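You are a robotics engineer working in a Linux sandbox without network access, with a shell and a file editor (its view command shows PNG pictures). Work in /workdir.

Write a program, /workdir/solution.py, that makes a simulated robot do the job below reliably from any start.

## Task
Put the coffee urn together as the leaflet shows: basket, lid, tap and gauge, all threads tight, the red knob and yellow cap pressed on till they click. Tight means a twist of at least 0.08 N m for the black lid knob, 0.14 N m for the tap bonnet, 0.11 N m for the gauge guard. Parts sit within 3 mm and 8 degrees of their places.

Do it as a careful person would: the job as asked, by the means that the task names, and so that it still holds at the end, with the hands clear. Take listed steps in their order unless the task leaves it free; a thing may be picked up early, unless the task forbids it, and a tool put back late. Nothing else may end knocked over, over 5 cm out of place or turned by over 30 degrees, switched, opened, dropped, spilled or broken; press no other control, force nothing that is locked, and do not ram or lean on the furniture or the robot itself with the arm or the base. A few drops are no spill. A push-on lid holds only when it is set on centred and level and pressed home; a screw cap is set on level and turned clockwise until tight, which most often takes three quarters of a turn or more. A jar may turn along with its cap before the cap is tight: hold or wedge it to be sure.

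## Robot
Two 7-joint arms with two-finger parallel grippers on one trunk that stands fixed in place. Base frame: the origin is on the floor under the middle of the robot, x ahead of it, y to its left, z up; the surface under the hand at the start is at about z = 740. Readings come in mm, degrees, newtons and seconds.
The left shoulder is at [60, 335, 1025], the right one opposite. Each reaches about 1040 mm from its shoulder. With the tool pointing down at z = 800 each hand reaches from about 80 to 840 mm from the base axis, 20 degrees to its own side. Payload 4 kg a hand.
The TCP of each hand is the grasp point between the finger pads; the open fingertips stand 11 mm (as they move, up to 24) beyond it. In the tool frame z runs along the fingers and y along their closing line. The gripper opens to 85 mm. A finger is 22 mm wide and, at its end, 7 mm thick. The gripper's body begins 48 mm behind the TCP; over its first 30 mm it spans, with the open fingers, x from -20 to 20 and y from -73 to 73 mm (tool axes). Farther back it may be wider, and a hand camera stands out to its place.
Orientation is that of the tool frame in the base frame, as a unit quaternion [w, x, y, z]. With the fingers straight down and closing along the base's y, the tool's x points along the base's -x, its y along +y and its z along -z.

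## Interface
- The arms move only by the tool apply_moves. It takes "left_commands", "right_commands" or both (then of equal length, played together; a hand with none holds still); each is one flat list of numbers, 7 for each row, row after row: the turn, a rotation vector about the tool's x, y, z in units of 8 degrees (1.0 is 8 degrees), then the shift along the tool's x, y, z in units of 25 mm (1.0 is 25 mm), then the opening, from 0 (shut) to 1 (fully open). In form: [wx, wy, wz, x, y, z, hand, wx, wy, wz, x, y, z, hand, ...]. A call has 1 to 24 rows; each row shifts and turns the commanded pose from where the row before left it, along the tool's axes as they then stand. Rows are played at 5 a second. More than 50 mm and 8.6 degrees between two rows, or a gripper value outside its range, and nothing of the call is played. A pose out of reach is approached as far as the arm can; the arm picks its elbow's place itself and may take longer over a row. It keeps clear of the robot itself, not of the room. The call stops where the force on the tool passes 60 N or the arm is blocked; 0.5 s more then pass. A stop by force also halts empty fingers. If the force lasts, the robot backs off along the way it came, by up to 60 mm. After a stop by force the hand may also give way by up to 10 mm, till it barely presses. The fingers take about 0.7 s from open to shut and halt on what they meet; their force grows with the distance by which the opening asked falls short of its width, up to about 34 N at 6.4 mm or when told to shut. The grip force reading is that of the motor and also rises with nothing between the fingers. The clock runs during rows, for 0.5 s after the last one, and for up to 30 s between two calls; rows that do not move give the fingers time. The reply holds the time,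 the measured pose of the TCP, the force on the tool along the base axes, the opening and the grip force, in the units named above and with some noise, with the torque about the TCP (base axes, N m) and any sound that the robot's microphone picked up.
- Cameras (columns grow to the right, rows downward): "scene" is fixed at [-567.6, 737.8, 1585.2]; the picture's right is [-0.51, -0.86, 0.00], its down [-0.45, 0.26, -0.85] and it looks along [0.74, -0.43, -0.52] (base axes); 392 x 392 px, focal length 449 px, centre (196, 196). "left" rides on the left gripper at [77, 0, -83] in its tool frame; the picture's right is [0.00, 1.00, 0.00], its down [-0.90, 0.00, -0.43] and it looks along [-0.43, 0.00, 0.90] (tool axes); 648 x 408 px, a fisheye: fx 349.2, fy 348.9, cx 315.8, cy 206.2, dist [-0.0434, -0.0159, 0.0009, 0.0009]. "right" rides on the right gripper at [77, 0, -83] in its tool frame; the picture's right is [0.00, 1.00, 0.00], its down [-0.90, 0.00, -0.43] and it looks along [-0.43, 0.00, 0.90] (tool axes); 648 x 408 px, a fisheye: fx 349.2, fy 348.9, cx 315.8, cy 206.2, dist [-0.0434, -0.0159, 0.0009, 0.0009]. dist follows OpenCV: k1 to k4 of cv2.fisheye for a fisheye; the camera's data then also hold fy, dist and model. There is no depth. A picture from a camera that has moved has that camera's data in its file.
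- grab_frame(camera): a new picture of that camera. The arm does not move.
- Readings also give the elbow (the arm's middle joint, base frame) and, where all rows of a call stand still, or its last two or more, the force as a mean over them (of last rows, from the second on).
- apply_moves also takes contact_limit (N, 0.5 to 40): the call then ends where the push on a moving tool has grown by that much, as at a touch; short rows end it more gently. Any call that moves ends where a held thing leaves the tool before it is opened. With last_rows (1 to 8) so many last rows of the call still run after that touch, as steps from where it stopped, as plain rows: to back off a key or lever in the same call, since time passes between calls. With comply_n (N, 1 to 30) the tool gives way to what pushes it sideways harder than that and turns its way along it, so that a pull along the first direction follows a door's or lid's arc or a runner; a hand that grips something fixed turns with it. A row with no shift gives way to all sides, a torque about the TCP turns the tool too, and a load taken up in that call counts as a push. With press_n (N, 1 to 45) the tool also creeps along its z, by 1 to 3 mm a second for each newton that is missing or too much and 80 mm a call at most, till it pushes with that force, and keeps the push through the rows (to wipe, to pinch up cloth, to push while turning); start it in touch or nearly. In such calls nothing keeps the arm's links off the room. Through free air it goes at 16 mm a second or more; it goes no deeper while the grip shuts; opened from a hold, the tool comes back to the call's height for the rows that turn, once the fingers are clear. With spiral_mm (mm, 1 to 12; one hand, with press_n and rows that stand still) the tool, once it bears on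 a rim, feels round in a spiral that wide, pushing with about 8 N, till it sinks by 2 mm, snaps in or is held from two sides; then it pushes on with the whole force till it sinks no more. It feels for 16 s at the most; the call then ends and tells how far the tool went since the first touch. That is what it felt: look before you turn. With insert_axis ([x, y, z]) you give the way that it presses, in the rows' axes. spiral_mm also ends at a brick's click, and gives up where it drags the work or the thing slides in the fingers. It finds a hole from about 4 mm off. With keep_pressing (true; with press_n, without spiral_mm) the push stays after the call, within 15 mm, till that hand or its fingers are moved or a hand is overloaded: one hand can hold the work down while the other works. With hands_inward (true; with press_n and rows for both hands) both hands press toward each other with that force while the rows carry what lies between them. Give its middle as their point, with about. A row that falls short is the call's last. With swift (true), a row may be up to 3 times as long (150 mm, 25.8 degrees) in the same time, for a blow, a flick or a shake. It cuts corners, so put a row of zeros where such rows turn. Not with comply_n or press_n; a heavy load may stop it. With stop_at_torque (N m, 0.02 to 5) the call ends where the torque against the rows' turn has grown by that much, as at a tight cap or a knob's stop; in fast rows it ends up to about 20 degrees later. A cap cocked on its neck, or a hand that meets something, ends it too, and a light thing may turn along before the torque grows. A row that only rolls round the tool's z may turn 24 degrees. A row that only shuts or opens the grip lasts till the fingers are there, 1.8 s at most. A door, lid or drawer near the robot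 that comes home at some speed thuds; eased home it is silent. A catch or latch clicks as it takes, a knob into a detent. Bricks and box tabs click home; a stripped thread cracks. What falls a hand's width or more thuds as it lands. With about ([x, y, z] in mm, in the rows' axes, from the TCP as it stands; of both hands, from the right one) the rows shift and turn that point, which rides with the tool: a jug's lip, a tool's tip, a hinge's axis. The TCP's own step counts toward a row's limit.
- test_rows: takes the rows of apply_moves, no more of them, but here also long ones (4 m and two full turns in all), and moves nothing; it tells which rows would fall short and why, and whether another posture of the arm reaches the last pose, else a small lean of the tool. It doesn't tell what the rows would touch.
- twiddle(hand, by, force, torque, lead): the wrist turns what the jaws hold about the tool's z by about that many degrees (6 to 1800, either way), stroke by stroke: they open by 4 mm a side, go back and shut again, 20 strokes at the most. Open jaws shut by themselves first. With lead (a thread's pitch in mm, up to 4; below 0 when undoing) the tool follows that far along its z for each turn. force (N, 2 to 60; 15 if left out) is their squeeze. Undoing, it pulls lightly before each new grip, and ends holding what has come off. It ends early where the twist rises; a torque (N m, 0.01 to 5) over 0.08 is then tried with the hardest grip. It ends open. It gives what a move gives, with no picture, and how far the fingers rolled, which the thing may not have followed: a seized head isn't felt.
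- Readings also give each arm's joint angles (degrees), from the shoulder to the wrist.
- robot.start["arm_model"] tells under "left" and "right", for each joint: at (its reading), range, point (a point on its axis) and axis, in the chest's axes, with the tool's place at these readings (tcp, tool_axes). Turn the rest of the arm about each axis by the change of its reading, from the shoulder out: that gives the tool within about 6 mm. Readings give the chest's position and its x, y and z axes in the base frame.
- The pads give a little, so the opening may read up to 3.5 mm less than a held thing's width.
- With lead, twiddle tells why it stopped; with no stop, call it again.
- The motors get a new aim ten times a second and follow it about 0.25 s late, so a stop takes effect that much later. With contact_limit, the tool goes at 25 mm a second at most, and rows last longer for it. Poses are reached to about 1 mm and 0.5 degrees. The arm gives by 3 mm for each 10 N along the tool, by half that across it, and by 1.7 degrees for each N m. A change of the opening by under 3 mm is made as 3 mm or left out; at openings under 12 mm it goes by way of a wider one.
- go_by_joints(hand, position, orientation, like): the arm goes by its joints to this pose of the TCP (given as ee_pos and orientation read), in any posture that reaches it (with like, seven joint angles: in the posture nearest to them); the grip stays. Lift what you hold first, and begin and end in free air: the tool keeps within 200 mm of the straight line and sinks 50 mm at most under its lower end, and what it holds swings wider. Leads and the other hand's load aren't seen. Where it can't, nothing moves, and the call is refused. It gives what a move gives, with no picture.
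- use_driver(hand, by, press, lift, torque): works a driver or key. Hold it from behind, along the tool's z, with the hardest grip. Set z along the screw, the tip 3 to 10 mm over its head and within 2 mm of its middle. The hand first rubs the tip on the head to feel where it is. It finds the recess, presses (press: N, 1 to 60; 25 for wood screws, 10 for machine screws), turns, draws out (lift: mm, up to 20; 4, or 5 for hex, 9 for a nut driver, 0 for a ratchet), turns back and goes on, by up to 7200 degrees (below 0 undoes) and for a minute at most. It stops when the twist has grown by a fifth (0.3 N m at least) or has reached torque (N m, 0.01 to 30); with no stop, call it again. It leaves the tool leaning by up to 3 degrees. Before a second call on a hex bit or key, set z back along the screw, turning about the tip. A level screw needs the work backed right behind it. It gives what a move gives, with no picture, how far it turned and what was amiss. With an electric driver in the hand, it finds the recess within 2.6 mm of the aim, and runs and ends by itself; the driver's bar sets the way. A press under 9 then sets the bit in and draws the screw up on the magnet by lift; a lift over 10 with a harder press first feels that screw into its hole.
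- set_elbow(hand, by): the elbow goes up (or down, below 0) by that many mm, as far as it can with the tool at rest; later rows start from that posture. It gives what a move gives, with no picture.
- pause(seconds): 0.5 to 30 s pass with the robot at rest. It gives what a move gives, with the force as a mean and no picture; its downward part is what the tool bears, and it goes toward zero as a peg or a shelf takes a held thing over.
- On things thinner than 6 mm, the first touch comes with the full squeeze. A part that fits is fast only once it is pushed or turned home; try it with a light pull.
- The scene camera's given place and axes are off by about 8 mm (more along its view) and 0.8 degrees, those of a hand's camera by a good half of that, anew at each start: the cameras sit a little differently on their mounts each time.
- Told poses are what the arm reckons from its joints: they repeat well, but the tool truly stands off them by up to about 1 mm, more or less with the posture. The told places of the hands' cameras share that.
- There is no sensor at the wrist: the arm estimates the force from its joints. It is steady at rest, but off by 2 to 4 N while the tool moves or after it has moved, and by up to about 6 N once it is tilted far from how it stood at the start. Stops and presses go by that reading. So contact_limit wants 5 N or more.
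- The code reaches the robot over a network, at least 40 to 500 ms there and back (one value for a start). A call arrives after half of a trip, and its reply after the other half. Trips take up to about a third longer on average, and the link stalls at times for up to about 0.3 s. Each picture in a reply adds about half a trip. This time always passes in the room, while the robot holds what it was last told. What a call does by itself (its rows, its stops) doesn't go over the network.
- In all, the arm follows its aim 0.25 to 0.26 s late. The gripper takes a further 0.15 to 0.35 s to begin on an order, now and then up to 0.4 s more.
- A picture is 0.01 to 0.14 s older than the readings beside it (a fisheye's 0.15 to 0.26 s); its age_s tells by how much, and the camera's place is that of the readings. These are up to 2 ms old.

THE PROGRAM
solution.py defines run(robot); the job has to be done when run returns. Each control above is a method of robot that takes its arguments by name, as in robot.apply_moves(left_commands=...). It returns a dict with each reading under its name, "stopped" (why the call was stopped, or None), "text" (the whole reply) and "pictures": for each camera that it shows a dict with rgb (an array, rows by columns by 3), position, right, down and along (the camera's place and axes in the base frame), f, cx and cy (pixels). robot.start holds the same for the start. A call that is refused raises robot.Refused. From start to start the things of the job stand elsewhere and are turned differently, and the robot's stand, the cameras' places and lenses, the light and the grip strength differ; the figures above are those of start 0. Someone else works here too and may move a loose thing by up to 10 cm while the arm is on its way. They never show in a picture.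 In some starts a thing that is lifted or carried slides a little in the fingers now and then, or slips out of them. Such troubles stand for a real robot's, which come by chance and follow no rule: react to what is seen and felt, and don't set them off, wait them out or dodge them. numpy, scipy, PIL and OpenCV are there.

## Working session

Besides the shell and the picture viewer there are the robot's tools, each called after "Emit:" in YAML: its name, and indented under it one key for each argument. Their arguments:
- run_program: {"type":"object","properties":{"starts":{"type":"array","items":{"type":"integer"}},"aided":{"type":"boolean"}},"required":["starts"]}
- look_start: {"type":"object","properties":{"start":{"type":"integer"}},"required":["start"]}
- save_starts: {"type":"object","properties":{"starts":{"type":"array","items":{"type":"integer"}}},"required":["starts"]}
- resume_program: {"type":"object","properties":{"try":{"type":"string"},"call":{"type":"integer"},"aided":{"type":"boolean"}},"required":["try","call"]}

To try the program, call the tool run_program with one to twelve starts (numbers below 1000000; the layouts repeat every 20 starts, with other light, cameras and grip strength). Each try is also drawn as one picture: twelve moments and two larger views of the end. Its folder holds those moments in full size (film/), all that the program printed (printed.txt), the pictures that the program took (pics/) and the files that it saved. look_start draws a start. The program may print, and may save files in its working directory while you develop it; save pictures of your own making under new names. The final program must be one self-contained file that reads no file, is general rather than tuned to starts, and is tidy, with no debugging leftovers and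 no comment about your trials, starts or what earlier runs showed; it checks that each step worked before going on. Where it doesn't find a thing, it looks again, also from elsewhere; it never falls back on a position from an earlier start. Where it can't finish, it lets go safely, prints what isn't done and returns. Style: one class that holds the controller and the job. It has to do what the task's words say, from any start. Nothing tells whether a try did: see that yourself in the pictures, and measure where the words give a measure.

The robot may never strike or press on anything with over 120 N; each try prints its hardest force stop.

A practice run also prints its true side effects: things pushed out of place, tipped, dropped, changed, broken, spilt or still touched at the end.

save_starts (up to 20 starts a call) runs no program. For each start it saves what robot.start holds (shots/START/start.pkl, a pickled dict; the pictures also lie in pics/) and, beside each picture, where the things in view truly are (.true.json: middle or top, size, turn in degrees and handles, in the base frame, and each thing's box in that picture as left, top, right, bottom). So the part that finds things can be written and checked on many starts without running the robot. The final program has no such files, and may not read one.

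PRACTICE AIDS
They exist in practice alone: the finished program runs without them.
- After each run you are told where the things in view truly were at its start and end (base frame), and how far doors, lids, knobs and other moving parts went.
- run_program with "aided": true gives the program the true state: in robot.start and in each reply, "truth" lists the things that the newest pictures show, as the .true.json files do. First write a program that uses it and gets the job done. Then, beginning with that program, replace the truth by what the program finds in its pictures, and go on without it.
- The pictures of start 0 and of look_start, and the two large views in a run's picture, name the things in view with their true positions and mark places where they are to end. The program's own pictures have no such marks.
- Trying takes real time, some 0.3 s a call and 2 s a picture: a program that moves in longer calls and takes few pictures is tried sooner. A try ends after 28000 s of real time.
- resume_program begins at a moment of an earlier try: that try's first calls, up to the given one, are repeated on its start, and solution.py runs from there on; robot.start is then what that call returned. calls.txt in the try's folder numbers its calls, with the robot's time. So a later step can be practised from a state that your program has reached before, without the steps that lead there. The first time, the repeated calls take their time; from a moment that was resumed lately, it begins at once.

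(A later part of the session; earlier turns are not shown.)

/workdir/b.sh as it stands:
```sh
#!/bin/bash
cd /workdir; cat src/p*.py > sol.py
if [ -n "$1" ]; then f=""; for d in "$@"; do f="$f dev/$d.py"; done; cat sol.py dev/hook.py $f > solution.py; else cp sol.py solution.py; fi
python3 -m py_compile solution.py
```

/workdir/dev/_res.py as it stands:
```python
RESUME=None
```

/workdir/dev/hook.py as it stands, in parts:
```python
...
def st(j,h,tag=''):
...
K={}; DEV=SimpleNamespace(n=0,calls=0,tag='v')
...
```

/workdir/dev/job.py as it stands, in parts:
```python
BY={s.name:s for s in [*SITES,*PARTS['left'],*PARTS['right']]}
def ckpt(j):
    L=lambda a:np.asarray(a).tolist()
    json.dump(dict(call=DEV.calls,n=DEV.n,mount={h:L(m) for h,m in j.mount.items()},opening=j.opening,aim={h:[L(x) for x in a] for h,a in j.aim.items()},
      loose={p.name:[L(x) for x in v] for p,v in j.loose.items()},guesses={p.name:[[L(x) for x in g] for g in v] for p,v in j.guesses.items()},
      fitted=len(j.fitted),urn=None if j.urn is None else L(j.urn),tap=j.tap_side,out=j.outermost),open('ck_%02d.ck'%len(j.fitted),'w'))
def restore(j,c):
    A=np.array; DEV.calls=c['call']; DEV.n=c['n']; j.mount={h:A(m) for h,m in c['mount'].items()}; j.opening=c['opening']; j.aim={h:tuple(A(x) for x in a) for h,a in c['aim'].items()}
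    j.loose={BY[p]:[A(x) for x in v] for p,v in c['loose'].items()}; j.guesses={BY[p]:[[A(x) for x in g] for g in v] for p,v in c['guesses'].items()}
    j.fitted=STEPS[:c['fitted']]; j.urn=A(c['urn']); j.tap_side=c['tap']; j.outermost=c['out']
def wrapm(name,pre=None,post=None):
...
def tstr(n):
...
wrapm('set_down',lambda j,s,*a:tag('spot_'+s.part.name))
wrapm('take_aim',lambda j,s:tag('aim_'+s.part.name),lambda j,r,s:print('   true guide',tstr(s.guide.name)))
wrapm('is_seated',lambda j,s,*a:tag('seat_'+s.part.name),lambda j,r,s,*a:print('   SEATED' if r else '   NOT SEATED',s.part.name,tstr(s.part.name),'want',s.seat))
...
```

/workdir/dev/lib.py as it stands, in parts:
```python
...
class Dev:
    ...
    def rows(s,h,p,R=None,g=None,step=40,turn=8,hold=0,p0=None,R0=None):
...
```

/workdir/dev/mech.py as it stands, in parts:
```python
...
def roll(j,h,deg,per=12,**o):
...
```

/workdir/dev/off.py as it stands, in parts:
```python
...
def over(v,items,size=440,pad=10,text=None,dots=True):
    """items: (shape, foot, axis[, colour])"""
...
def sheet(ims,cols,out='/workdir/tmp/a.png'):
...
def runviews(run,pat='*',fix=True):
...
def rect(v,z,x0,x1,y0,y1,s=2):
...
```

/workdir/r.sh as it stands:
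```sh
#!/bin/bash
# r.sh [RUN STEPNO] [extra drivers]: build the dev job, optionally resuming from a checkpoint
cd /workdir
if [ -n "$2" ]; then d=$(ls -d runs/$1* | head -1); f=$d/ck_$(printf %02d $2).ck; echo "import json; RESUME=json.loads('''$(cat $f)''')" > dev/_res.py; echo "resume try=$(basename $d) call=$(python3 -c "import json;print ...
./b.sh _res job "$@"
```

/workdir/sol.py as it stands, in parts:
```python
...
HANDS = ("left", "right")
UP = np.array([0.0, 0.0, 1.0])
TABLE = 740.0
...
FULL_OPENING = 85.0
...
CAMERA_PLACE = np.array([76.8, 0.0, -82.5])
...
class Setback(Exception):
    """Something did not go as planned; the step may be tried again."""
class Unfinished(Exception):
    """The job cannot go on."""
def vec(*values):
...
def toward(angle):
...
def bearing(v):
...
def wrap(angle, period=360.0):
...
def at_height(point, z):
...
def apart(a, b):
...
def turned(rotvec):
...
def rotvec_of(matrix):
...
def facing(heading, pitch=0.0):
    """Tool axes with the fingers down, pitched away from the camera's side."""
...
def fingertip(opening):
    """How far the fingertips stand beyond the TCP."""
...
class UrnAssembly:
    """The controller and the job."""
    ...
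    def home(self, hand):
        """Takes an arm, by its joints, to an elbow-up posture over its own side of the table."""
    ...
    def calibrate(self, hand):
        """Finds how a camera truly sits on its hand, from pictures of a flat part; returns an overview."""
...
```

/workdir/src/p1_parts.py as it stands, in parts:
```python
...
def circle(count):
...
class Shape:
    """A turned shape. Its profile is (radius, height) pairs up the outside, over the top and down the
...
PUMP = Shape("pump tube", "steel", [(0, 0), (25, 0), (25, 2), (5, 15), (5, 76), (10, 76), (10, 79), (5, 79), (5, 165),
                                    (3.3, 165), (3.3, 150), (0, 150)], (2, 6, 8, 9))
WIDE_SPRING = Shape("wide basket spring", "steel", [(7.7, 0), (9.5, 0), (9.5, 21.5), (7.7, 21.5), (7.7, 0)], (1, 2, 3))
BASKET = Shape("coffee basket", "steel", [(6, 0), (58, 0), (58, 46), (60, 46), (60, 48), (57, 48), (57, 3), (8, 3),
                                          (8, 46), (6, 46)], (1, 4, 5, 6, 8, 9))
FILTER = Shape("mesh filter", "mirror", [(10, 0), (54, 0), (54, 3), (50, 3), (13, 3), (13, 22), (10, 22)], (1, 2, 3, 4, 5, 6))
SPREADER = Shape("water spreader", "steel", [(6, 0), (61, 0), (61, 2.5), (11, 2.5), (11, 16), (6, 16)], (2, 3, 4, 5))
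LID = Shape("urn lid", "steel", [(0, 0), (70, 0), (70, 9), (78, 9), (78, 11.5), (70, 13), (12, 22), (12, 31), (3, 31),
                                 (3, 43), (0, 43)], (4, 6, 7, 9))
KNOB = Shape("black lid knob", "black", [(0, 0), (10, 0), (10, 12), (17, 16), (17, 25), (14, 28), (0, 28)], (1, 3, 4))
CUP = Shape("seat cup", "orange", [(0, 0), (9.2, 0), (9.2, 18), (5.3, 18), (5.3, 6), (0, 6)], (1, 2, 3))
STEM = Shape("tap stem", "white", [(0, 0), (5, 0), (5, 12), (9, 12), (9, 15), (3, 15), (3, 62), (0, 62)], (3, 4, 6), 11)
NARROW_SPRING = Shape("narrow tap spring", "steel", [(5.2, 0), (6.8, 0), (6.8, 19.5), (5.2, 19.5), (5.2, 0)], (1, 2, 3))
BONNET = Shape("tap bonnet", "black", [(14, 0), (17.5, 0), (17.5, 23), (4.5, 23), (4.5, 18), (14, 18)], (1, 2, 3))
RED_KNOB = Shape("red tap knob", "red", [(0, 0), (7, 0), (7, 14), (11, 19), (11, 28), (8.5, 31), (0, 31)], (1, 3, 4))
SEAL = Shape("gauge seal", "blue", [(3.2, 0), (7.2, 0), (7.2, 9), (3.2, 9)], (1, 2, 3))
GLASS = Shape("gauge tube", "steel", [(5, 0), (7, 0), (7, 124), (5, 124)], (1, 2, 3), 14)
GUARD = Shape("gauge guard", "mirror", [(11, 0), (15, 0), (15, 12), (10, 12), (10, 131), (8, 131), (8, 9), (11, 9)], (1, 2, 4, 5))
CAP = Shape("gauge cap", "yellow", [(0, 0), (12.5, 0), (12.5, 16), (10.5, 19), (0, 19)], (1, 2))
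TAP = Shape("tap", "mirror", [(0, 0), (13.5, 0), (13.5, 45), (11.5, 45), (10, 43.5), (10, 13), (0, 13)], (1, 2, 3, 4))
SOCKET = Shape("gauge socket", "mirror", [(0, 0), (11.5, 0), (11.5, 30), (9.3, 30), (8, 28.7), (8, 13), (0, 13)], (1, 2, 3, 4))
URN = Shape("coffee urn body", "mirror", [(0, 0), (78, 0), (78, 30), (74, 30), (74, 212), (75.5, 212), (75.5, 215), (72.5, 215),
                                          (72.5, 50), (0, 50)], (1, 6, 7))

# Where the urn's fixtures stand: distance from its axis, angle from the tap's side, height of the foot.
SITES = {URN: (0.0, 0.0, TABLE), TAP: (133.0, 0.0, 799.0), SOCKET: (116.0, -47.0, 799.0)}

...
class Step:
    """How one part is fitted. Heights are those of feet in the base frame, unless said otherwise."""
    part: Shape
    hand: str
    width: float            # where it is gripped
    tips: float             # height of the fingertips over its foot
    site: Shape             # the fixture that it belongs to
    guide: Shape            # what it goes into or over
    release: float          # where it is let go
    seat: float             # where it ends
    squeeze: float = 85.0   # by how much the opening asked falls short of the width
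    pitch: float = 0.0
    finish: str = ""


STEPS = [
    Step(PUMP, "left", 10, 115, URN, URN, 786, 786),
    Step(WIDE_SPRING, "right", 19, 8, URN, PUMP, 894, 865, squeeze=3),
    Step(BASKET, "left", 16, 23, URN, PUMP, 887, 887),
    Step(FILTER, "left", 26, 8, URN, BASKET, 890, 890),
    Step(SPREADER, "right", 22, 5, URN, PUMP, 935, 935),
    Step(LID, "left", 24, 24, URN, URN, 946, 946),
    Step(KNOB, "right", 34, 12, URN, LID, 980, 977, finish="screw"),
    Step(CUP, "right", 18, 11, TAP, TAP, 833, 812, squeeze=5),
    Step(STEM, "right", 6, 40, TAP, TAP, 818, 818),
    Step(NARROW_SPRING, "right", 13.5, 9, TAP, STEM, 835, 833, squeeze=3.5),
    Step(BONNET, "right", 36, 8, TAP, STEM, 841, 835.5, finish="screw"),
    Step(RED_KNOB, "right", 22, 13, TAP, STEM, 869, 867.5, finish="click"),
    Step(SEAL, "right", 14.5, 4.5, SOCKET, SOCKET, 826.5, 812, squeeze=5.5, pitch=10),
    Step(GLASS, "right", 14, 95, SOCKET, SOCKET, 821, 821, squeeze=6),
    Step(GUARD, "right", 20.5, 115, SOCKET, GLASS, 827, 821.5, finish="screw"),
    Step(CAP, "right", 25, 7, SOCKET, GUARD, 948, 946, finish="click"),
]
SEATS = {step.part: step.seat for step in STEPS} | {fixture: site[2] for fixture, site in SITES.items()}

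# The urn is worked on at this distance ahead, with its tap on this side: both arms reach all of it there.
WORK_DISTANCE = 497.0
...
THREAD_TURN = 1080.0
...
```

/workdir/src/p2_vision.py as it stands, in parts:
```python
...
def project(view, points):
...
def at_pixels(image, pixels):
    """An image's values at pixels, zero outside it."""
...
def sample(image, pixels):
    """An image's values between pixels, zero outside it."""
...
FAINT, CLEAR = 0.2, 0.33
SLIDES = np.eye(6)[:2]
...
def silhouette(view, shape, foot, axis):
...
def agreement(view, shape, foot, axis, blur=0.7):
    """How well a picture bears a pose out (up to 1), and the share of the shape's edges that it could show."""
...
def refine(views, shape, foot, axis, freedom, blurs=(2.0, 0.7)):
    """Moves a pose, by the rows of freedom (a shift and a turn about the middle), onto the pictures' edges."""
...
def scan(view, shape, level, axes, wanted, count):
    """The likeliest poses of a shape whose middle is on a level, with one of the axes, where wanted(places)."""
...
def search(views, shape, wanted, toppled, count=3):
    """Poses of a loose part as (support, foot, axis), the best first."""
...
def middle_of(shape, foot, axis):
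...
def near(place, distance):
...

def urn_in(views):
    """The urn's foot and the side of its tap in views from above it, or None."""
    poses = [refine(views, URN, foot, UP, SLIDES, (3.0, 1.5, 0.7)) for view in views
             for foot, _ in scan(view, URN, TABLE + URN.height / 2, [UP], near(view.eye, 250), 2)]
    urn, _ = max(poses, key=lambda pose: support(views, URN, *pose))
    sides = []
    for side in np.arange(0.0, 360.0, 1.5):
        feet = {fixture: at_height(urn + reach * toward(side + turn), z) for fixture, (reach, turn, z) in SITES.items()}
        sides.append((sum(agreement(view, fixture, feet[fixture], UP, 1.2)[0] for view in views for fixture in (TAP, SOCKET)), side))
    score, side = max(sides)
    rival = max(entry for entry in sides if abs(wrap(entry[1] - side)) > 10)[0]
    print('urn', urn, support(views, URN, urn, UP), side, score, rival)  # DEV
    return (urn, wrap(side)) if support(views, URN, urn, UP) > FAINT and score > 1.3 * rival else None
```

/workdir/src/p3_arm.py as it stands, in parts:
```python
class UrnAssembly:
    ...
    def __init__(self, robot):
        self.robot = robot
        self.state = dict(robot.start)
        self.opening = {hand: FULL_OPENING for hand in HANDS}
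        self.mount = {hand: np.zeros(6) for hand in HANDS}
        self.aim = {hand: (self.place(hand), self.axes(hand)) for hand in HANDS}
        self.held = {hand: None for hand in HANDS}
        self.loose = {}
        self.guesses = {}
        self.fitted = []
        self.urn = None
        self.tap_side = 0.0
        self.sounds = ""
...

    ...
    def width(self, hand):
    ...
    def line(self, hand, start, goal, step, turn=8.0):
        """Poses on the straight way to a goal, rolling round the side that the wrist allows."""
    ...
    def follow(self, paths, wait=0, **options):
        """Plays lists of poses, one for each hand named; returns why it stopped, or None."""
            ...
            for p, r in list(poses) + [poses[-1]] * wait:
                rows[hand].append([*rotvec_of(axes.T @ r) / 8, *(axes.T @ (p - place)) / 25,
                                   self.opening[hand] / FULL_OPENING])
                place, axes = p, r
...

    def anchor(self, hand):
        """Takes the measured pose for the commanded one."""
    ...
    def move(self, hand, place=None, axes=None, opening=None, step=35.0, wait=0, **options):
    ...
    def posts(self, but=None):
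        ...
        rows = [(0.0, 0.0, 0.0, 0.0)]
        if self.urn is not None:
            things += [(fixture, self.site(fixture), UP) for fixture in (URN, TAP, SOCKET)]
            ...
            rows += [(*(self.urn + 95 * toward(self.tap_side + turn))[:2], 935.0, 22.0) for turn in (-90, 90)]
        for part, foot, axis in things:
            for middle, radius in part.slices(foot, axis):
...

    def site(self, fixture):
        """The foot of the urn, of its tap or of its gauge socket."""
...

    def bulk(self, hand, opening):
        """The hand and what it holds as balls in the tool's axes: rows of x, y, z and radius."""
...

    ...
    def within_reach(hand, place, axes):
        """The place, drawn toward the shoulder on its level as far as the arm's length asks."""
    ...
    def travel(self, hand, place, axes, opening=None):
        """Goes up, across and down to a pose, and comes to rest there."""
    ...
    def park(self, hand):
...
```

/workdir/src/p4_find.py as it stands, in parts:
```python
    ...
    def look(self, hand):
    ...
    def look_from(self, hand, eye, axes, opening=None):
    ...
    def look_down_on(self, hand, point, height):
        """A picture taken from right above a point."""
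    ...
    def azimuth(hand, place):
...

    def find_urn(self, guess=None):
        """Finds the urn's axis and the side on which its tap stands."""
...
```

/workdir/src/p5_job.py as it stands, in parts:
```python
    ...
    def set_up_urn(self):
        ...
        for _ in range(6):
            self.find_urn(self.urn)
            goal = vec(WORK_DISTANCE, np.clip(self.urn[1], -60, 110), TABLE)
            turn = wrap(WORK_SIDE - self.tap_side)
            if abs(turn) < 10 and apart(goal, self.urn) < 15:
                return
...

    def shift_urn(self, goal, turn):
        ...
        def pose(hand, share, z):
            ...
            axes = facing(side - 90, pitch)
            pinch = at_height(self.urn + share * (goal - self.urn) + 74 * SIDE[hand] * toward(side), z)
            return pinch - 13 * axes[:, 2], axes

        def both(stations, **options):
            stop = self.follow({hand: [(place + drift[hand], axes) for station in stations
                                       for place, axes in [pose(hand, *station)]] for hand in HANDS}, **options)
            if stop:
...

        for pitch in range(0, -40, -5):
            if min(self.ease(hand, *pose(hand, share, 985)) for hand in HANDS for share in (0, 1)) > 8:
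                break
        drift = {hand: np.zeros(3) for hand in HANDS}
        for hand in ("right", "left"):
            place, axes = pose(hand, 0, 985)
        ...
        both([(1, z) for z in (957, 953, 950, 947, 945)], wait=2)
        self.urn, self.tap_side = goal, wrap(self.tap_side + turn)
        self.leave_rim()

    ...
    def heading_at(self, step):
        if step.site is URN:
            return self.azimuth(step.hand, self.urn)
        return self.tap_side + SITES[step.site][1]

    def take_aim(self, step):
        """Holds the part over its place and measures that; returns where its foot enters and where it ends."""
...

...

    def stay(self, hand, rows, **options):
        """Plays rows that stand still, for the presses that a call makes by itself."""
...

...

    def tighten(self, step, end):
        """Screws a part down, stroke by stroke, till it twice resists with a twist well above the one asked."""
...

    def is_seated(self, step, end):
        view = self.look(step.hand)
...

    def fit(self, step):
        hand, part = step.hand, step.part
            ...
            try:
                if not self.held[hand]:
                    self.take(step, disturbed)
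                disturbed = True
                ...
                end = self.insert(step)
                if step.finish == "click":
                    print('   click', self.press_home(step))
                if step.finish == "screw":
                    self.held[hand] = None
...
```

View /workdir/tmp/a.png

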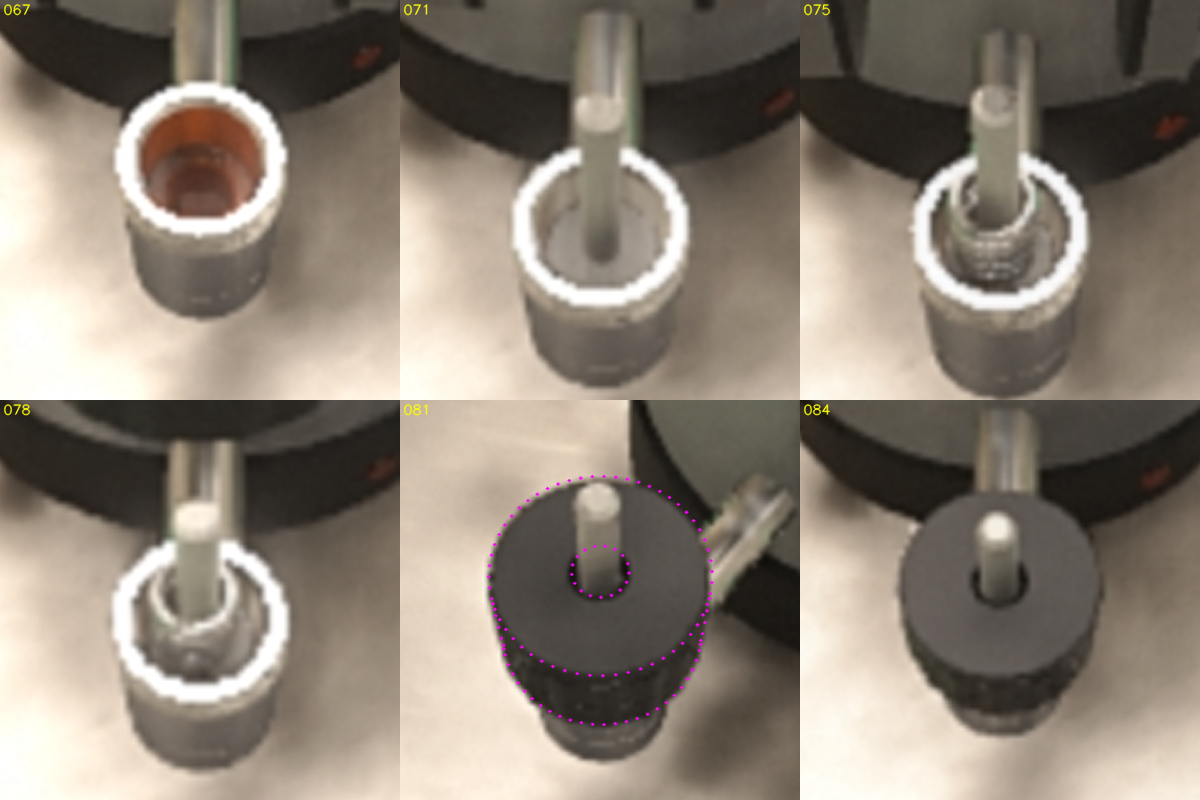

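```bash
cd /workdir && python3 - <<'E'
import re
def sub(f,a,b,c=1):
    s=open(f).read(); assert a in s,(f,a[:60]); open(f,'w').write(s.replace(a,b,c))
def between(f,a,b,new):
    s=open(f).read(); i=s.index(a); j=s.index(b,i) if b else len(s); open(f,'w').write(s[:i]+new+s[j:])
p1='src/p1_parts.py'
sub(p1,'''
# Where the urn's fixtures stand''','''RIM = Shape("urn's rim", "mirror", [(72.5, 0), (75.5, 0), (75.5, 3), (72.5, 3)], (2, 3))
HANDLE_REACH, HANDLE_HEIGHT = 99.0, 918.0

# Where the urn's fixtures stand''')
between(p1,'STEPS = [','# The urn is worked','''STEPS = [
    Step(PUMP, "left", 10, 115, URN, RIM, 786, 786),
    Step(WIDE_SPRING, "right", 19, 8, URN, PUMP, 894, 865, squeeze=3),
    Step(BASKET, "left", 16, 23, URN, PUMP, 887, 887),
    Step(FILTER, "left", 26, 8, URN, BASKET, 890, 890),
    Step(SPREADER, "right", 22, 5, URN, BASKET, 935, 935),
    Step(LID, "left", 24, 24, URN, RIM, 946, 946),
    Step(KNOB, "right", 34, 12, URN, LID, 980, 977, finish="screw"),
    Step(CUP, "right", 18, 11, TAP, TAP, 833, 812, squeeze=5),
    Step(STEM, "right", 6, 40, TAP, TAP, 818, 818),
    Step(NARROW_SPRING, "right", 13.5, 9, TAP, TAP, 835, 833, squeeze=3.5),
    Step(BONNET, "right", 36, 8, TAP, TAP, 841, 835.5, finish="screw"),
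    Step(RED_KNOB, "right", 22, 13, TAP, BONNET, 869, 867.5, finish="click"),
    Step(SEAL, "right", 14.5, 4.5, SOCKET, SOCKET, 826.5, 812, squeeze=5.5, pitch=10),
    Step(GLASS, "right", 14, 95, SOCKET, SOCKET, 821, 821, squeeze=6),
    Step(GUARD, "right", 20.5, 115, SOCKET, GLASS, 827, 821.5, finish="screw"),
    Step(CAP, "right", 25, 7, SOCKET, GUARD, 948, 946, finish="click"),
]
SEATS = {step.part: step.seat for step in STEPS} | {fixture: site[2] for fixture, site in SITES.items()} | {RIM: 952.0}

''')
p2='src/p2_vision.py'
between(p2,'def urn_in(views):',None,'''def locate(view, shape, guess, distance):
    """The likeliest foot of an upright shape on the level of a guess and near it, as (support, foot)."""
    starts = scan(view, shape, guess[2] + shape.height / 2, [UP], near(guess, distance), 3)
    feet = [refine([view], shape, foot, UP, SLIDES, (2.5, 0.7))[0] for foot, _ in [(guess, UP), *starts]]
    scored = [(agreement(view, shape, foot, UP)[0], foot) for foot in feet]
    return max(scored, key=lambda entry: entry[0] - 0.1 * apart(entry[1], guess) / distance)


def handle_side(view, urn):
    """The direction, up to a half turn, in which the urn's black handles stand out."""
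    shade = np.log(view.image.mean(2) + 10)

    def contrast(side):
        gains = []
        for turn in (0, 180):
            middle, along = at_height(urn + HANDLE_REACH * toward(side + turn), HANDLE_HEIGHT), toward(side + turn + 90)
            bar = middle + np.outer(np.arange(-21, 22, 3), along)
            on, beside = project(view, bar), project(view, bar + 9 * toward(side + turn))
            seen = at_pixels(view.free, on) & at_pixels(view.free, beside)
            gains.append(np.clip(sample(shade, beside) - sample(shade, on), -0.6, 0.6) * seen)
        return np.mean(gains)

    return max(np.arange(0.0, 180.0, 1.0), key=contrast)


def fixtures_in(view, urn, side):
    """How well a picture shows the tap and the socket about a side of the urn, and at which side it does best."""
    def score(angle):
        return np.mean([agreement(view, fixture, fixture_foot(fixture, urn, angle), UP, 1.2)[0] for fixture in (TAP, SOCKET)])

    return max((score(angle), wrap(angle)) for angle in side + np.arange(-8, 8.1, 0.5))


def fixture_foot(fixture, urn, tap_side):
    reach, turn, z = SITES[fixture]
    return at_height(urn + reach * toward(tap_side + turn), z)


''')
p3='src/p3_arm.py'
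between(p3,'    def site(self, fixture):','    def bulk','''    def place_urn(self, urn, tap_side):
        self.tap_side = wrap(tap_side)
        self.sites = {fixture: fixture_foot(fixture, urn, tap_side) for fixture in SITES}

''')
sub(p3,'        self.urn = None\n','        self.sites = {}\n')
between(p3,'        if self.urn is not None:','        for part, foot, axis in things','''        if self.sites:
            things += [(fixture, foot, UP) for fixture, foot in self.sites.items()]
            things += [(step.part, at_height(self.sites[step.site], step.seat), UP) for step in self.fitted]
            rows += [(*(self.sites[URN] + 95 * toward(self.tap_side + turn))[:2], 935.0, 22.0) for turn in (-90, 90)]
''')
sub(p3,'''                rows[hand].append([*rotvec_of(axes.T @ r) / 8, *(axes.T @ (p - place)) / 25,
                                   self.opening[hand] / FULL_OPENING])''','''                rows[hand].append(np.round([*rotvec_of(axes.T @ r) / 8, *(axes.T @ (p - place)) / 25,
                                            self.opening[hand] / FULL_OPENING], 7))''')
p4='src/p4_find.py'
between(p4,'    def find_urn',None,'''    def find_urn(self, hand):
        """Finds the urn's axis by its top, then its tap by a look at both sides between the handles."""
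        top = LID if any(step.part is LID for step in self.fitted) else RIM
        guess = self.sites.get(URN, vec(600, 20, TABLE))
        for shift in (0, 0, 30, -30, 50, -50):
            view = self.look_from(hand, at_height(guess, 1250) + vec(-40, shift, 0), facing(0, -25), FULL_OPENING)
            score, urn = locate(view, top, at_height(guess, SEATS[top]), 220)
            print('   rim', urn, score)  # DEV
            if score < FAINT:
                guess = vec(600 + shift, 20, TABLE)
                continue
            centred, guess = apart(urn, guess) < 45, urn
            if not centred:
                continue
            across = self.tap_side + wrap(handle_side(view, urn) + 90 - self.tap_side, 180)
            self.place_urn(urn, across)
            sides = []
            for side in (across, across + 180):
                view = self.look_down_on(hand, urn + (145 + shift / 3) * toward(side - 22), 385)
                sides.append(fixtures_in(view, urn, side))
                if sides[-1][0] > CLEAR:
                    break
            score, side = max(sides)
            print('   sides', across, sides)  # DEV
            if score > CLEAR or score > max(FAINT / 2, 2 * min(sides)[0]):
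                self.place_urn(urn, side)
                return
        raise Unfinished("the urn is not to be found")
''')
p5='src/p5_job.py'
s=open(p5).read()
s=s.replace('''            self.find_urn(self.urn)
            goal = vec(WORK_DISTANCE, np.clip(self.urn[1], -60, 110), TABLE)''','''            self.find_urn("right")
            goal = vec(WORK_DISTANCE, np.clip(self.sites[URN][1], -60, 110), TABLE)''').replace("apart(goal, self.urn) < 15","apart(goal, self.sites[URN]) < 15")
s=s.replace("at_height(self.urn + share * (goal - self.urn) + 74","at_height(urn + share * (goal - urn) + 74").replace("        for pitch in range(0, -40, -5):","        urn = self.sites[URN]\n        for pitch in range(0, -40, -5):")
s=s.replace("[(place + drift[hand], axes) for station in stations\n                                       for place, axes in [pose(hand, *station)]] for hand in HANDS}","[pose(hand, *station) for station in stations] for hand in HANDS}").replace("        drift = {hand: np.zeros(3) for hand in HANDS}\n","")
s=s.replace("self.urn, self.tap_side = goal, wrap(self.tap_side + turn)","self.place_urn(goal, self.tap_side + turn)")
s=s.replace("self.azimuth(step.hand, self.urn)","self.azimuth(step.hand, self.sites[URN])")
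open(p5,'w').write(s)
between(p5,'    def take_aim','    def stay','''    def entry_height(self, step):
        """The top of all that stands where a part is to go."""
        shapes = [step.site, *(other.part for other in self.fitted if other.site is step.site)]
        return max(SEATS[shape] + shape.height for shape in shapes)

    def take_aim(self, step):
        """Holds the part over its place and measures that; returns the foot of what it goes into or over."""
        hand, part, grip, guide = step.hand, step.part, self.held[step.hand], step.guide
        axes = facing(self.heading_at(step), step.pitch)
        for gap in (55, 80):
            site = self.sites[step.site]
            depth = grip.foot[2] - CAMERA_PLACE[2]
            back = max(CAMERA_PLACE[0] + 12 - (CAMERA_PLACE[0] - part.radius) * (depth + gap) / depth, 0)
            place = at_height(site - back * axes[:, 0], self.entry_height(step) + gap) - axes @ grip.foot
            self.travel(hand, self.within_reach(hand, place, axes), axes)
            view = self.look(hand)
            self.check_grip(step, view)
            view.free &= ~silhouette(view, part, view.place + view.axes @ grip.foot, view.axes @ grip.axis)
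            score, foot = locate(view, guide, at_height(site, SEATS[guide]), 9)
            print('   aim', part.name, guide.name, round(score, 2), foot, foot - site)  # DEV
            if score > (FAINT if apart(foot, site) < 3 else CLEAR):
                if guide is step.site or apart(foot, site) > 3:
                    self.sites[step.site] = at_height(foot, site[2])
                return foot
        self.sites_in_doubt = True
        raise Setback(f"the {guide.name} is not where it was")

    def check_grip(self, step, view):
        """Notes how far the held part has slid or turned between the fingers."""
        grip = self.held[step.hand]
        if abs(self.width(step.hand) - grip.width) > 1.5:
            raise Setback(f"the {step.part.name} has left its place in the fingers")
        pad = UP * (fingertip(grip.width) - 5)
        options = []
        for slide in np.arange(-3, min(step.part.height - step.tips, 20), 1.0):
            for tilt in np.arange(-12, 13, 2.0):
                turn = turned([0, tilt, 0])
                foot, axis = pad + turn @ (grip.foot - pad) + slide * UP, turn @ grip.axis
                options.append((agreement(view, step.part, view.place + view.axes @ foot, view.axes @ axis, 1.2)[0], slide, tilt))
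        print('   grip', step.part.name, np.array([o for o in options if o[1] == 0 and o[2] == 0][0]), np.array(max(options)))  # DEV

    def insert(self, step):
        """Lowers the held part into its place, feeling for the way where it meets a rim; returns that place."""
        hand, grip = step.hand, self.held[step.hand]
        drops = step.part is WIDE_SPRING
        for spread in (1.0, 1.9):
            end = at_height(self.take_aim(step), step.release)
            entry, axes = at_height(end, self.entry_height(step)), self.aim[hand][1]
            offset = axes @ grip.foot
            self.move(hand, entry + 25 * UP - offset)
            self.move(hand, entry + 8 * UP - offset, step=9, wait=1)
            offset = at_height(self.foot_held(hand) - self.aim[hand][0], offset[2])
            print('   bias', offset - axes @ grip.foot)  # DEV
            for count, shift in enumerate([0 * UP, 0 * UP, *(spread * circle(int(2 + 2.2 * spread)))]):
                if count:
                    self.move(hand, at_height(end + shift, self.foot_held(hand)[2] + 3) - offset, axes, wait=1)
                self.move(hand, end + shift - offset - (0 if drops else 3) * UP, step=4, contact_limit=9 if count else 6)
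                st(self, hand, '   lower %s %s' % (step.part.name, self.foot_held(hand) - end))  # DEV
                if abs(self.width(hand) - grip.width) > 2:
                    raise Setback(f"the {step.part.name} has left the fingers")
                if self.foot_held(hand)[2] < end[2] + 2.2:
                    return end
            self.move(hand, entry + 20 * UP - offset, axes, step=10)
        raise Setback(f"the {step.part.name} does not go into its place")

    def foot_held(self, hand):
        return self.place(hand) + self.axes(hand) @ self.held[hand].foot

''')
between(p5,'    def tighten','    def is_seated','''    def roll(self, hand, angle, rate):
        """Poses that roll the tool about its own axis; above zero that is clockwise, seen from above."""
        place, axes = self.aim[hand]
        return [(place, axes @ turned([0, 0, a])) for a in np.linspace(0, angle, int(abs(angle) / rate) + 2)[1:]]

    def regrip(self, step, place, heading, turn):
        """Opens the fingers, rolls back by about a turn to a heading, and shuts them again."""
        hand = step.hand
        self.anchor(hand)
        start, now = self.aim[hand], bearing(self.axes(hand)[:, 0])
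        self.opening[hand] = step.width + 10
        first = self.line(hand, start, (place, facing(now)), 10)
        self.aim[hand] = first[-1]
        poses = [start, *first, *self.roll(hand, -turn - wrap(heading - now - turn), 23)]
        self.aim[hand] = start
        self.follow({hand: poses})
        self.move(hand, opening=0, wait=1)
        if abs(self.width(hand) - step.width) > 3:
            raise Setback(f"the {step.part.name} is not on its thread")

    def tighten(self, step, end):
        """Screws a part down, stroke by stroke, till it twice resists with a twist well above the one asked."""
        hand = step.hand
        middle, sweep = (self.heading_at(step), 44) if step.site is TAP else (self.azimuth(hand, end), 110)
        total, stops, stroke = 0.0, 0, sweep
        while total < 1.6 * THREAD_TURN and stops < 2:
            sunk = (step.release - step.seat) * min(total / THREAD_TURN, 1)
            self.regrip(step, end + UP * (step.tips + fingertip(step.width) - sunk), middle + sweep, stroke)
            closing = total + 2 * sweep > THREAD_TURN - 40
            stop = self.follow({hand: self.roll(hand, 2 * sweep, 8 if closing else 15)},
                               press_n=11 if closing and step.site is URN else 6, stop_at_torque=step.twist)
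            stroke = (middle + sweep - bearing(self.axes(hand)[:, 0]) + 10) % 360 - 10
            total += stroke
            st(self, hand, '   turn %d' % total)  # DEV
            stops = stops + 1 if stop and (stops == 0 or stroke < 40) else int(bool(stop))
        self.anchor(hand)
        return total, stops == 2

''')
sub(p1,'    finish: str = ""','    twist: float = 0.0      # at which a screwed part is left, in N m\n    clicks: bool = False')
s=open(p1).read().replace('977, finish="screw"','977, twist=0.16').replace('835.5, finish="screw"','835.5, twist=0.25').replace('821.5, finish="screw"','821.5, twist=0.2').replace('finish="click"','clicks=True'); open(p1,'w').write(s)
sub(p5,'if step.finish == "click":','if step.clicks:'); sub(p5,'if step.finish == "screw":','if step.twist:')
sub(p5,'''                if not self.held[hand]:
''','''                if self.sites_in_doubt:
                    self.find_urn_again(hand)
                if not self.held[hand]:
''')
sub(p5,'''    def fit(self, step):''','''    def find_urn_again(self, busy):
        """Looks for the urn with the other hand, which is empty."""
        free = HANDS[busy == "left"]
        self.travel(busy, self.aim[busy][0] * [1, 1, 0] + max(self.aim[busy][0][2], 1060) * UP, self.aim[busy][1])
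        self.park(busy)
        self.find_urn(free)
        self.park(free)
        self.sites_in_doubt = False

    def fit(self, step):''')
sub(p3,'        self.sites = {}\n','        self.sites = {}\n        self.sites_in_doubt = False\n')
j='dev/job.py'
sub(j,"urn=None if j.urn is None else L(j.urn),","sites={p.name:L(v) for p,v in j.sites.items()},")
sub(j,"j.urn=A(c['urn']); j.tap_side=c['tap'];","j.place_urn(A(c.get('urn',[0,0,0])),c['tap']); j.sites.update({BY[p]:A(v) for p,v in c.get('sites',{}).items()});")
sub(j,"tstr(s.guide.name)))","tstr(s.guide.name),'inhand',tstr(s.part.name)))")
E
./r.sh 025 11 && cd dev && cat > t7.py <<'E'
from off import *
for run in ('023_start20','023_start29','024','025'):
  for v in runviews(run,'*_urn'):
    t=[t for t in v.meta['truth'] if t['name']=='coffee urn body'][0]; a=vec(*t['centre'])-35*toward(t['yaw']-90); side=t['yaw']-90
    t0=time.time(); sc,foot=locate(v,RIM,vec(600,20,952),220); h=handle_side(v,foot)
    print(run,(v.eye-a).round(),'%.2f'%sc,(foot-a)[:2],wrap(h+90-side,180),np.array(fixtures_in(v,foot,side))-[0,wrap(side)],'%.2f'%fixtures_in(v,foot,side+180)[0],'%.1fs'%(time.time()-t0))
E
python3 t7.py
```

```text
resume try=025_start29 call=479
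024 [ 61.  36. 390.] 0.69 [ 0.21 -1.17] 2.0 [-0.12 -0.5 ] -0.02 0.2s
024 [-26.  91. 389.] 0.78 [-0.63 -0.71] 3.0 [ 0.4 -0.5] 0.00 0.2s
024 [ -26. -108.  390.] 0.76 [-0.24 -0.99] 3.0 [ 0.1 -0.5] -0.03 0.2s
025 [ 61.  36. 389.] 0.67 [-0.21 -1.  ] 1.0 [-0.07 -0.5 ] -0.02 0.2s
025 [ 38.  92. 389.] 0.71 [-0.1  -0.86] -4.0 [ 0.34 -1.  ] -0.02 0.2s
025 [ -52. -109.  389.] 0.79 [-0.66 -1.24] 3.0 [ 0.45 -0.5 ] -0.04 0.2s
025 [ 37.  91. 389.] 0.72 [-0.55 -0.64] -2.0 [-0.01 -8.  ] -0.02 0.2s
025 [ -53. -109.  389.] 0.78 [-1.2 -0.9] -3.0 [0.17 0.  ] 0.00 0.2s
025 [ -0.  34. 389.] 0.62 [-0.2  -0.71] -3.0 [0.09 0.  ] -0.04 0.2s
025 [ -2.  92. 389.] 0.72 [-0.88  0.09] -3.0 [-0.08  8.  ] -0.02 0.2s
025 [ -92. -109.  389.] 0.79 [-0.96 -0.7 ] -3.0 [0.28 0.5 ] -0.01 0.2s
025 [ 40.  94. 390.] 0.75 [-0.46 -0.7 ] -2.0 [0.18 0.5 ] 0.03 0.2s
025 [ -50. -105.  389.] 0.77 [-0.88 -0.88] 3.0 [0.27 0.  ] 0.00 0.2s
```

```bash
cd /workdir && sed -i 's/np.arange(-21, 22, 3), along/np.arange(-27, 28, 3), along/' src/p2_vision.py && ./r.sh && cd dev && ls ../runs/02[34]*/ | grep close | grep png | tr '\n' ' '; cat > t8.py <<'E'
from off import *
ims=[]
for run in ('024',):
  for pat,sh in (('*close_gauge_guard',GUARD),('*close_narrow*',NARROW_SPRING),('*close_gauge_tube',GLASS)):
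    for v in runviews(run,pat):
        t=[t for t in v.meta['truth'] if t['name']==sh.name][0]; c=vec(*t['centre'])
        r=search([v],sh,near(c,100),sh is not GLASS,5); print(t,[(round(s,2),(middle_of(sh,f,a)-c).round(1),a) for s,f,a in r[:3]])
        ims+=[over(v,[(sh,*r[0][1:])],size=420,pad=15,dots=d) for d in (0,1)]
sheet(ims[::2]+ims[1::2],3)
E
python3 t8.py
```

```text
028_close_narrow_tap_spring.png 029_close_gauge_guard.png 030_close_black_lid_knob.png 031_close_gauge_seal.png 032_close_gauge_cap.png 033_close_gauge_tube.png 034_close_tap_stem.png {'name': 'gauge guard', 'centre': [615.0, -418.0, 760.0], 'size': [30.0, 30.0, 131.0], 'yaw': 46.0, 'tilt': 90, 'foot_top_z': [745.0, 776.0]} [(0.25, array([-56.7, -49.7,  -2.2]), array([-1.  , -0.01, -0.04])), (0.21, array([-56.3, -73.3,  -2.2]), array([ 1.  ,  0.07, -0.04])), (0.19, array([20.4, 53. , 50.5]), array([ 0.,  0., -1.]))]
{'name': 'narrow tap spring', 'centre': [391.0, -517.0, 750.0], 'size': [14.0, 14.0, 20.0], 'yaw': -1.0, 'tilt': 0, 'foot_top_z': [740.0, 760.0]} [(0.61, array([ 1.1, -0.6, -0.2]), array([0., 0., 1.])), (0.29, array([-72. , -63. ,  -0.2]), array([0., 0., 1.])), (0.27, array([-83.5, -47.6,  -3.2]), array([-1.  , -0.05,  0.  ]))]
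{'name': 'gauge tube', 'centre': [640.0, -381.0, 807.0], 'size': [14.0, 14.0, 124.0], 'yaw': -90.0, 'tilt': 0, 'foot_top_z': [745.0, 869.0]} [(0.26, array([ 0.3, 63.9, -5. ]), array([0., 0., 1.])), (0.24, array([-85.6,   9.6,   0. ]), array([0., 0., 1.])), (0.2, array([28.5, 74.9,  0. ]), array([0., 0., 1.]))]
```

View /workdir/tmp/a.png

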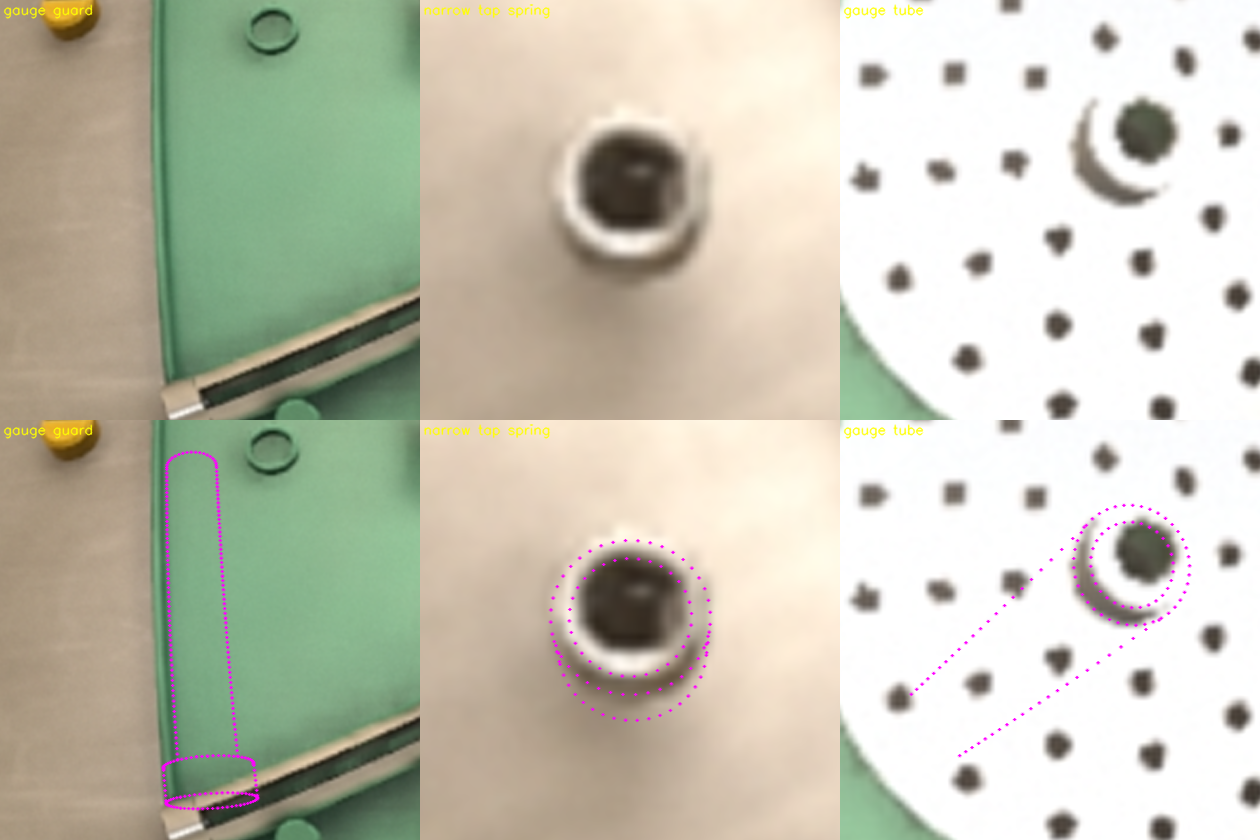

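```bash
cd /workdir/dev && cat > t8.py <<'E'
from off import *
ims=[]
v=runviews('024','*close_gauge_guard')[0]; w=runviews('024','*close_gauge_tube')[0]; u=runviews('025','014*')[0]
c=vec(615,-418,760)
for x in (v,w):
    ims.append(rect(x,760,560,690,-500,-340,4))
ims.append(over(w,[(GLASS,vec(640,-381,745),UP)],size=520,pad=25,dots=0))
ims.append(over(v,[(GLASS,vec(640,-381,745),UP)],size=520,pad=25,dots=1))
sheet(ims,2)
for a in range(-90,-50,4):
    ax=toward(a); print(a,[round(agreement(v,GUARD,c-ax*65.5,ax,b)[0],2) for b in (.7,2)],end='; ')
print(agreement(w,GLASS,vec(640,-381,745),UP), w.eye)
E
python3 t8.py
```

```text
-90 [0.02, 0.07]; -86 [0.06, 0.08]; -82 [0.11, 0.12]; -78 [0.15, 0.12]; -74 [0.27, 0.16]; -70 [0.13, 0.09]; -66 [0.08, 0.05]; -62 [0.05, 0.04]; -58 [-0.02, 0.01]; -54 [0.01, 0.02]; (0.5441603512838753, 1.0) [ 679.04 -381.21 1035.58]
```

View /workdir/tmp/a.png

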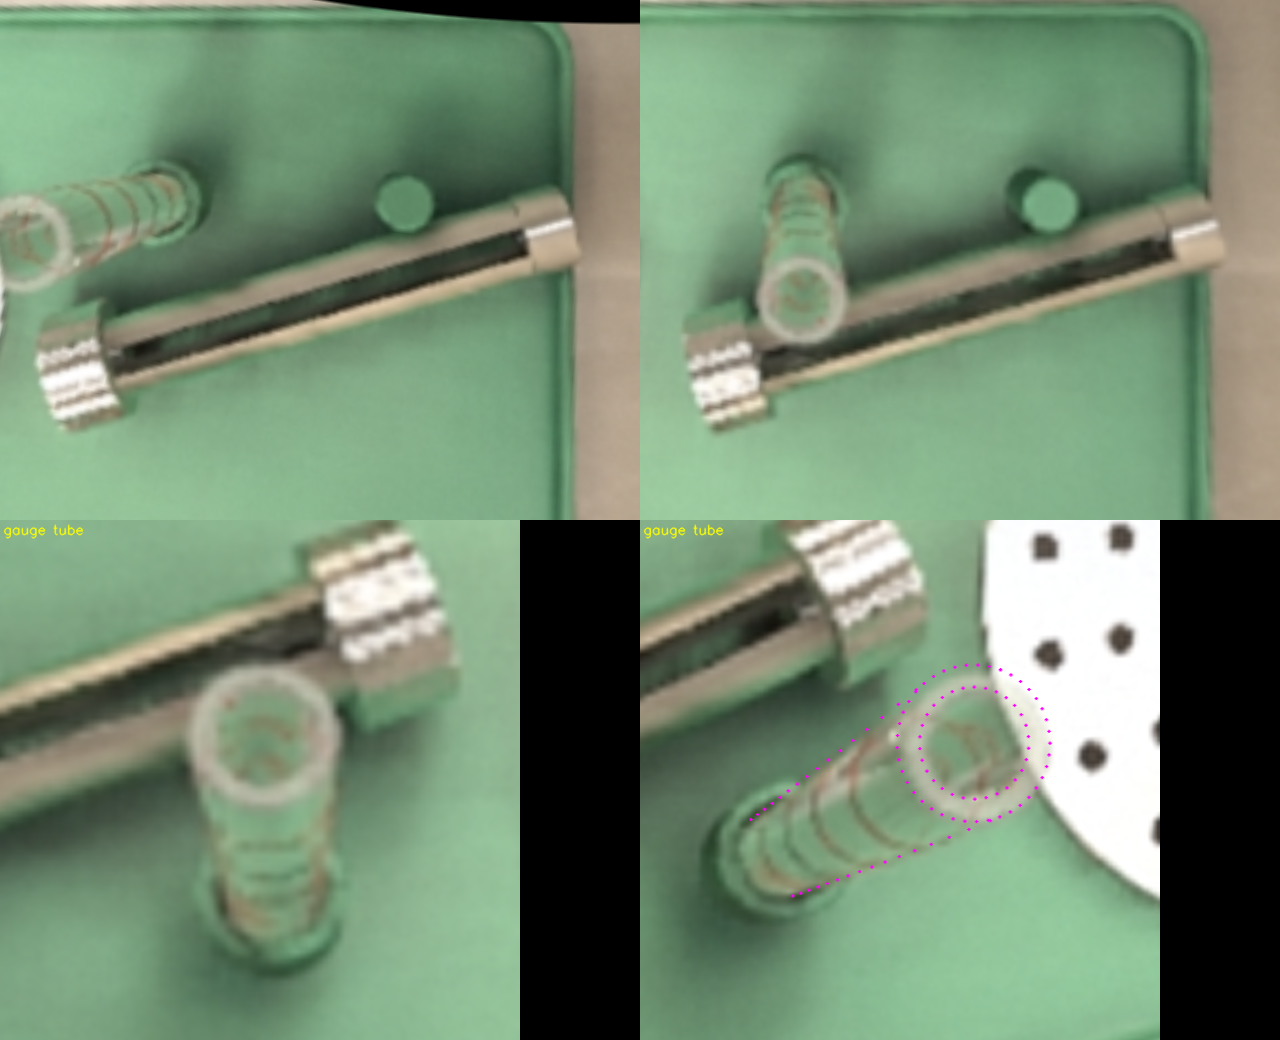

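```bash
cd /workdir && cat > dev/d2.py <<'E'
def run(robot):
    j=UrnAssembly(robot)
    for t in robot.start['truth']: K[t['name']]=t
    for h in HANDS: j.home(h)
    j.park('left'); h='right'
    try:
        j.calibrate(h)
        for p in (NARROW_SPRING,GUARD,GLASS):
            if p.name not in K: print('no',p.name); continue
            DEV.tag='close_'+p.name; j.look_down_on(h,vec(*K[p.name]['centre']),max(255,p.height+150))
        j.find_urn(h)
    except (Unfinished,Setback) as e: print('FAIL',e)
    print('t',j.state['t'],time.time()); print('\n'*2500)
E
./r.sh "" "" >/dev/null; ./b.sh _res job d2; cd dev; python3 lay.py | head -20 | sed -E 's/bask.*knob/knob/'
```

```text
 0 urn 519, 105 tap  167 cup  365, -91 knob  614,-379 seal  374,-261 ns  419,-320 guard  544,-407 (-57, 92, 731)
 1 urn 601, -51 tap  170 cup  415,-241 knob  556,-458 seal  439,-398 ns  459,-526 guard  613,-437 (-172, 0, 745)
 2 urn 510,  41 tap  -87 cup  415,-191 knob  658,-477 seal  393,-357 ns  424,-357 guard  598,-403 (68, 92, 736)
 3 urn 584,  46 tap  -98 cup  465,-191 knob  693,-476 seal  500,-396 ns  572,-478 guard  690,-391 (-90, 0, 745)
 4 urn 491,  23 tap  103 cup  365,-141 knob  533,-330 seal  399,-435 ns  316,-422 guard  529,-424 (159, 92, 735)
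 5 urn 514, -52 tap  -86 cup  415,-291 knob  612,-582 seal  434,-467 ns  503,-497 guard  578,-445 (-40, 92, 736)
 6 urn 490, -23 tap -180 cup  315,-241 knob  498,-416 seal  402,-517 ns  237,-474 guard  520,-534 (-148, 92, 735)
 7 urn 502,  48 tap   23 cup  365,-141 knob  608,-413 seal  344,-427 ns  386,-294 guard  534,-349 (164, 92, 740)
 8 urn 531, -49 tap -177 cup  415,-241 knob  559,-393 seal  516,-450 ns  458,-541 guard  632,-533 (-3, 92, 735)
 9 urn 509, -33 tap -167 cup  415,-241 knob  676,-532 seal  398,-388 ns  391,-517 guard  615,-418 (46, 90, 745)
10 urn 683, -37 tap -167 cup  515,-241 knob  675,-471 seal  526,-403 ns  492,-529 guard  771,-425 (-133, 0, 745)
11 urn 606,  58 tap -178 cup  465,-141 knob  641,-426 seal  438,-331 ns  479,-439 guard  621,-338 (50, 92, 736)
12 urn 467,   0 tap  171 cup  365,-191 knob  515,-346 seal  450,-473 ns  321,-333 guard  537,-386 (30, 92, 740)
13 urn 499,  -4 tap  -93 cup  365,-241 knob  518,-517 seal  348,-527 ns  340,-432 guard  512,-391 (-106, 92, 740)
14 urn 490, -33 tap   80 cup  365,-191 knob  617,-463 seal  301,-404 ns  456,-492 guard  546,-470 (-2, 0, 740)
15 urn 639, -25 tap   91 cup  515,-191 knob  673,-346 seal  622,-494 ns  557,-459 guard  770,-406 (-157, 0, 745)
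16 urn 657,   1 tap    4 cup  515,-191 knob  687,-354 seal  521,-421 ns  472,-397 guard  740,-391 (-90, 0, 745)
17 urn 581, -32 tap  173 cup  415,-241 knob  578,-525 seal  370,-517 ns  435,-528 guard  592,-451 (-18, 92, 740)
18 urn 587,  -9 tap   91 cup  429,-188 knob  609,-382 seal  509,-490 ns  484,-349 guard  612,-475 (15, 92, 735)
19 urn 524,  22 tap -171 cup  415,-191 knob  663,-415 seal  394,-470 ns  480,-364 guard  563,-478 (157, 92, 735)
cat: dev/.py: No such file or directory
cat: dev/.py: No such file or directory
```

```bash
cd /workdir && tail -5 solution.py | cut -c1-100
```

```text
            if p.name not in K: print('no',p.name); continue
            DEV.tag='close_'+p.name; j.look_down_on(h,vec(*K[p.name]['centre']),max(255,p.height+150
        j.find_urn(h)
    except (Unfinished,Setback) as e: print('FAIL',e)
    print('t',j.state['t'],time.time()); print('\n'*2500)
```

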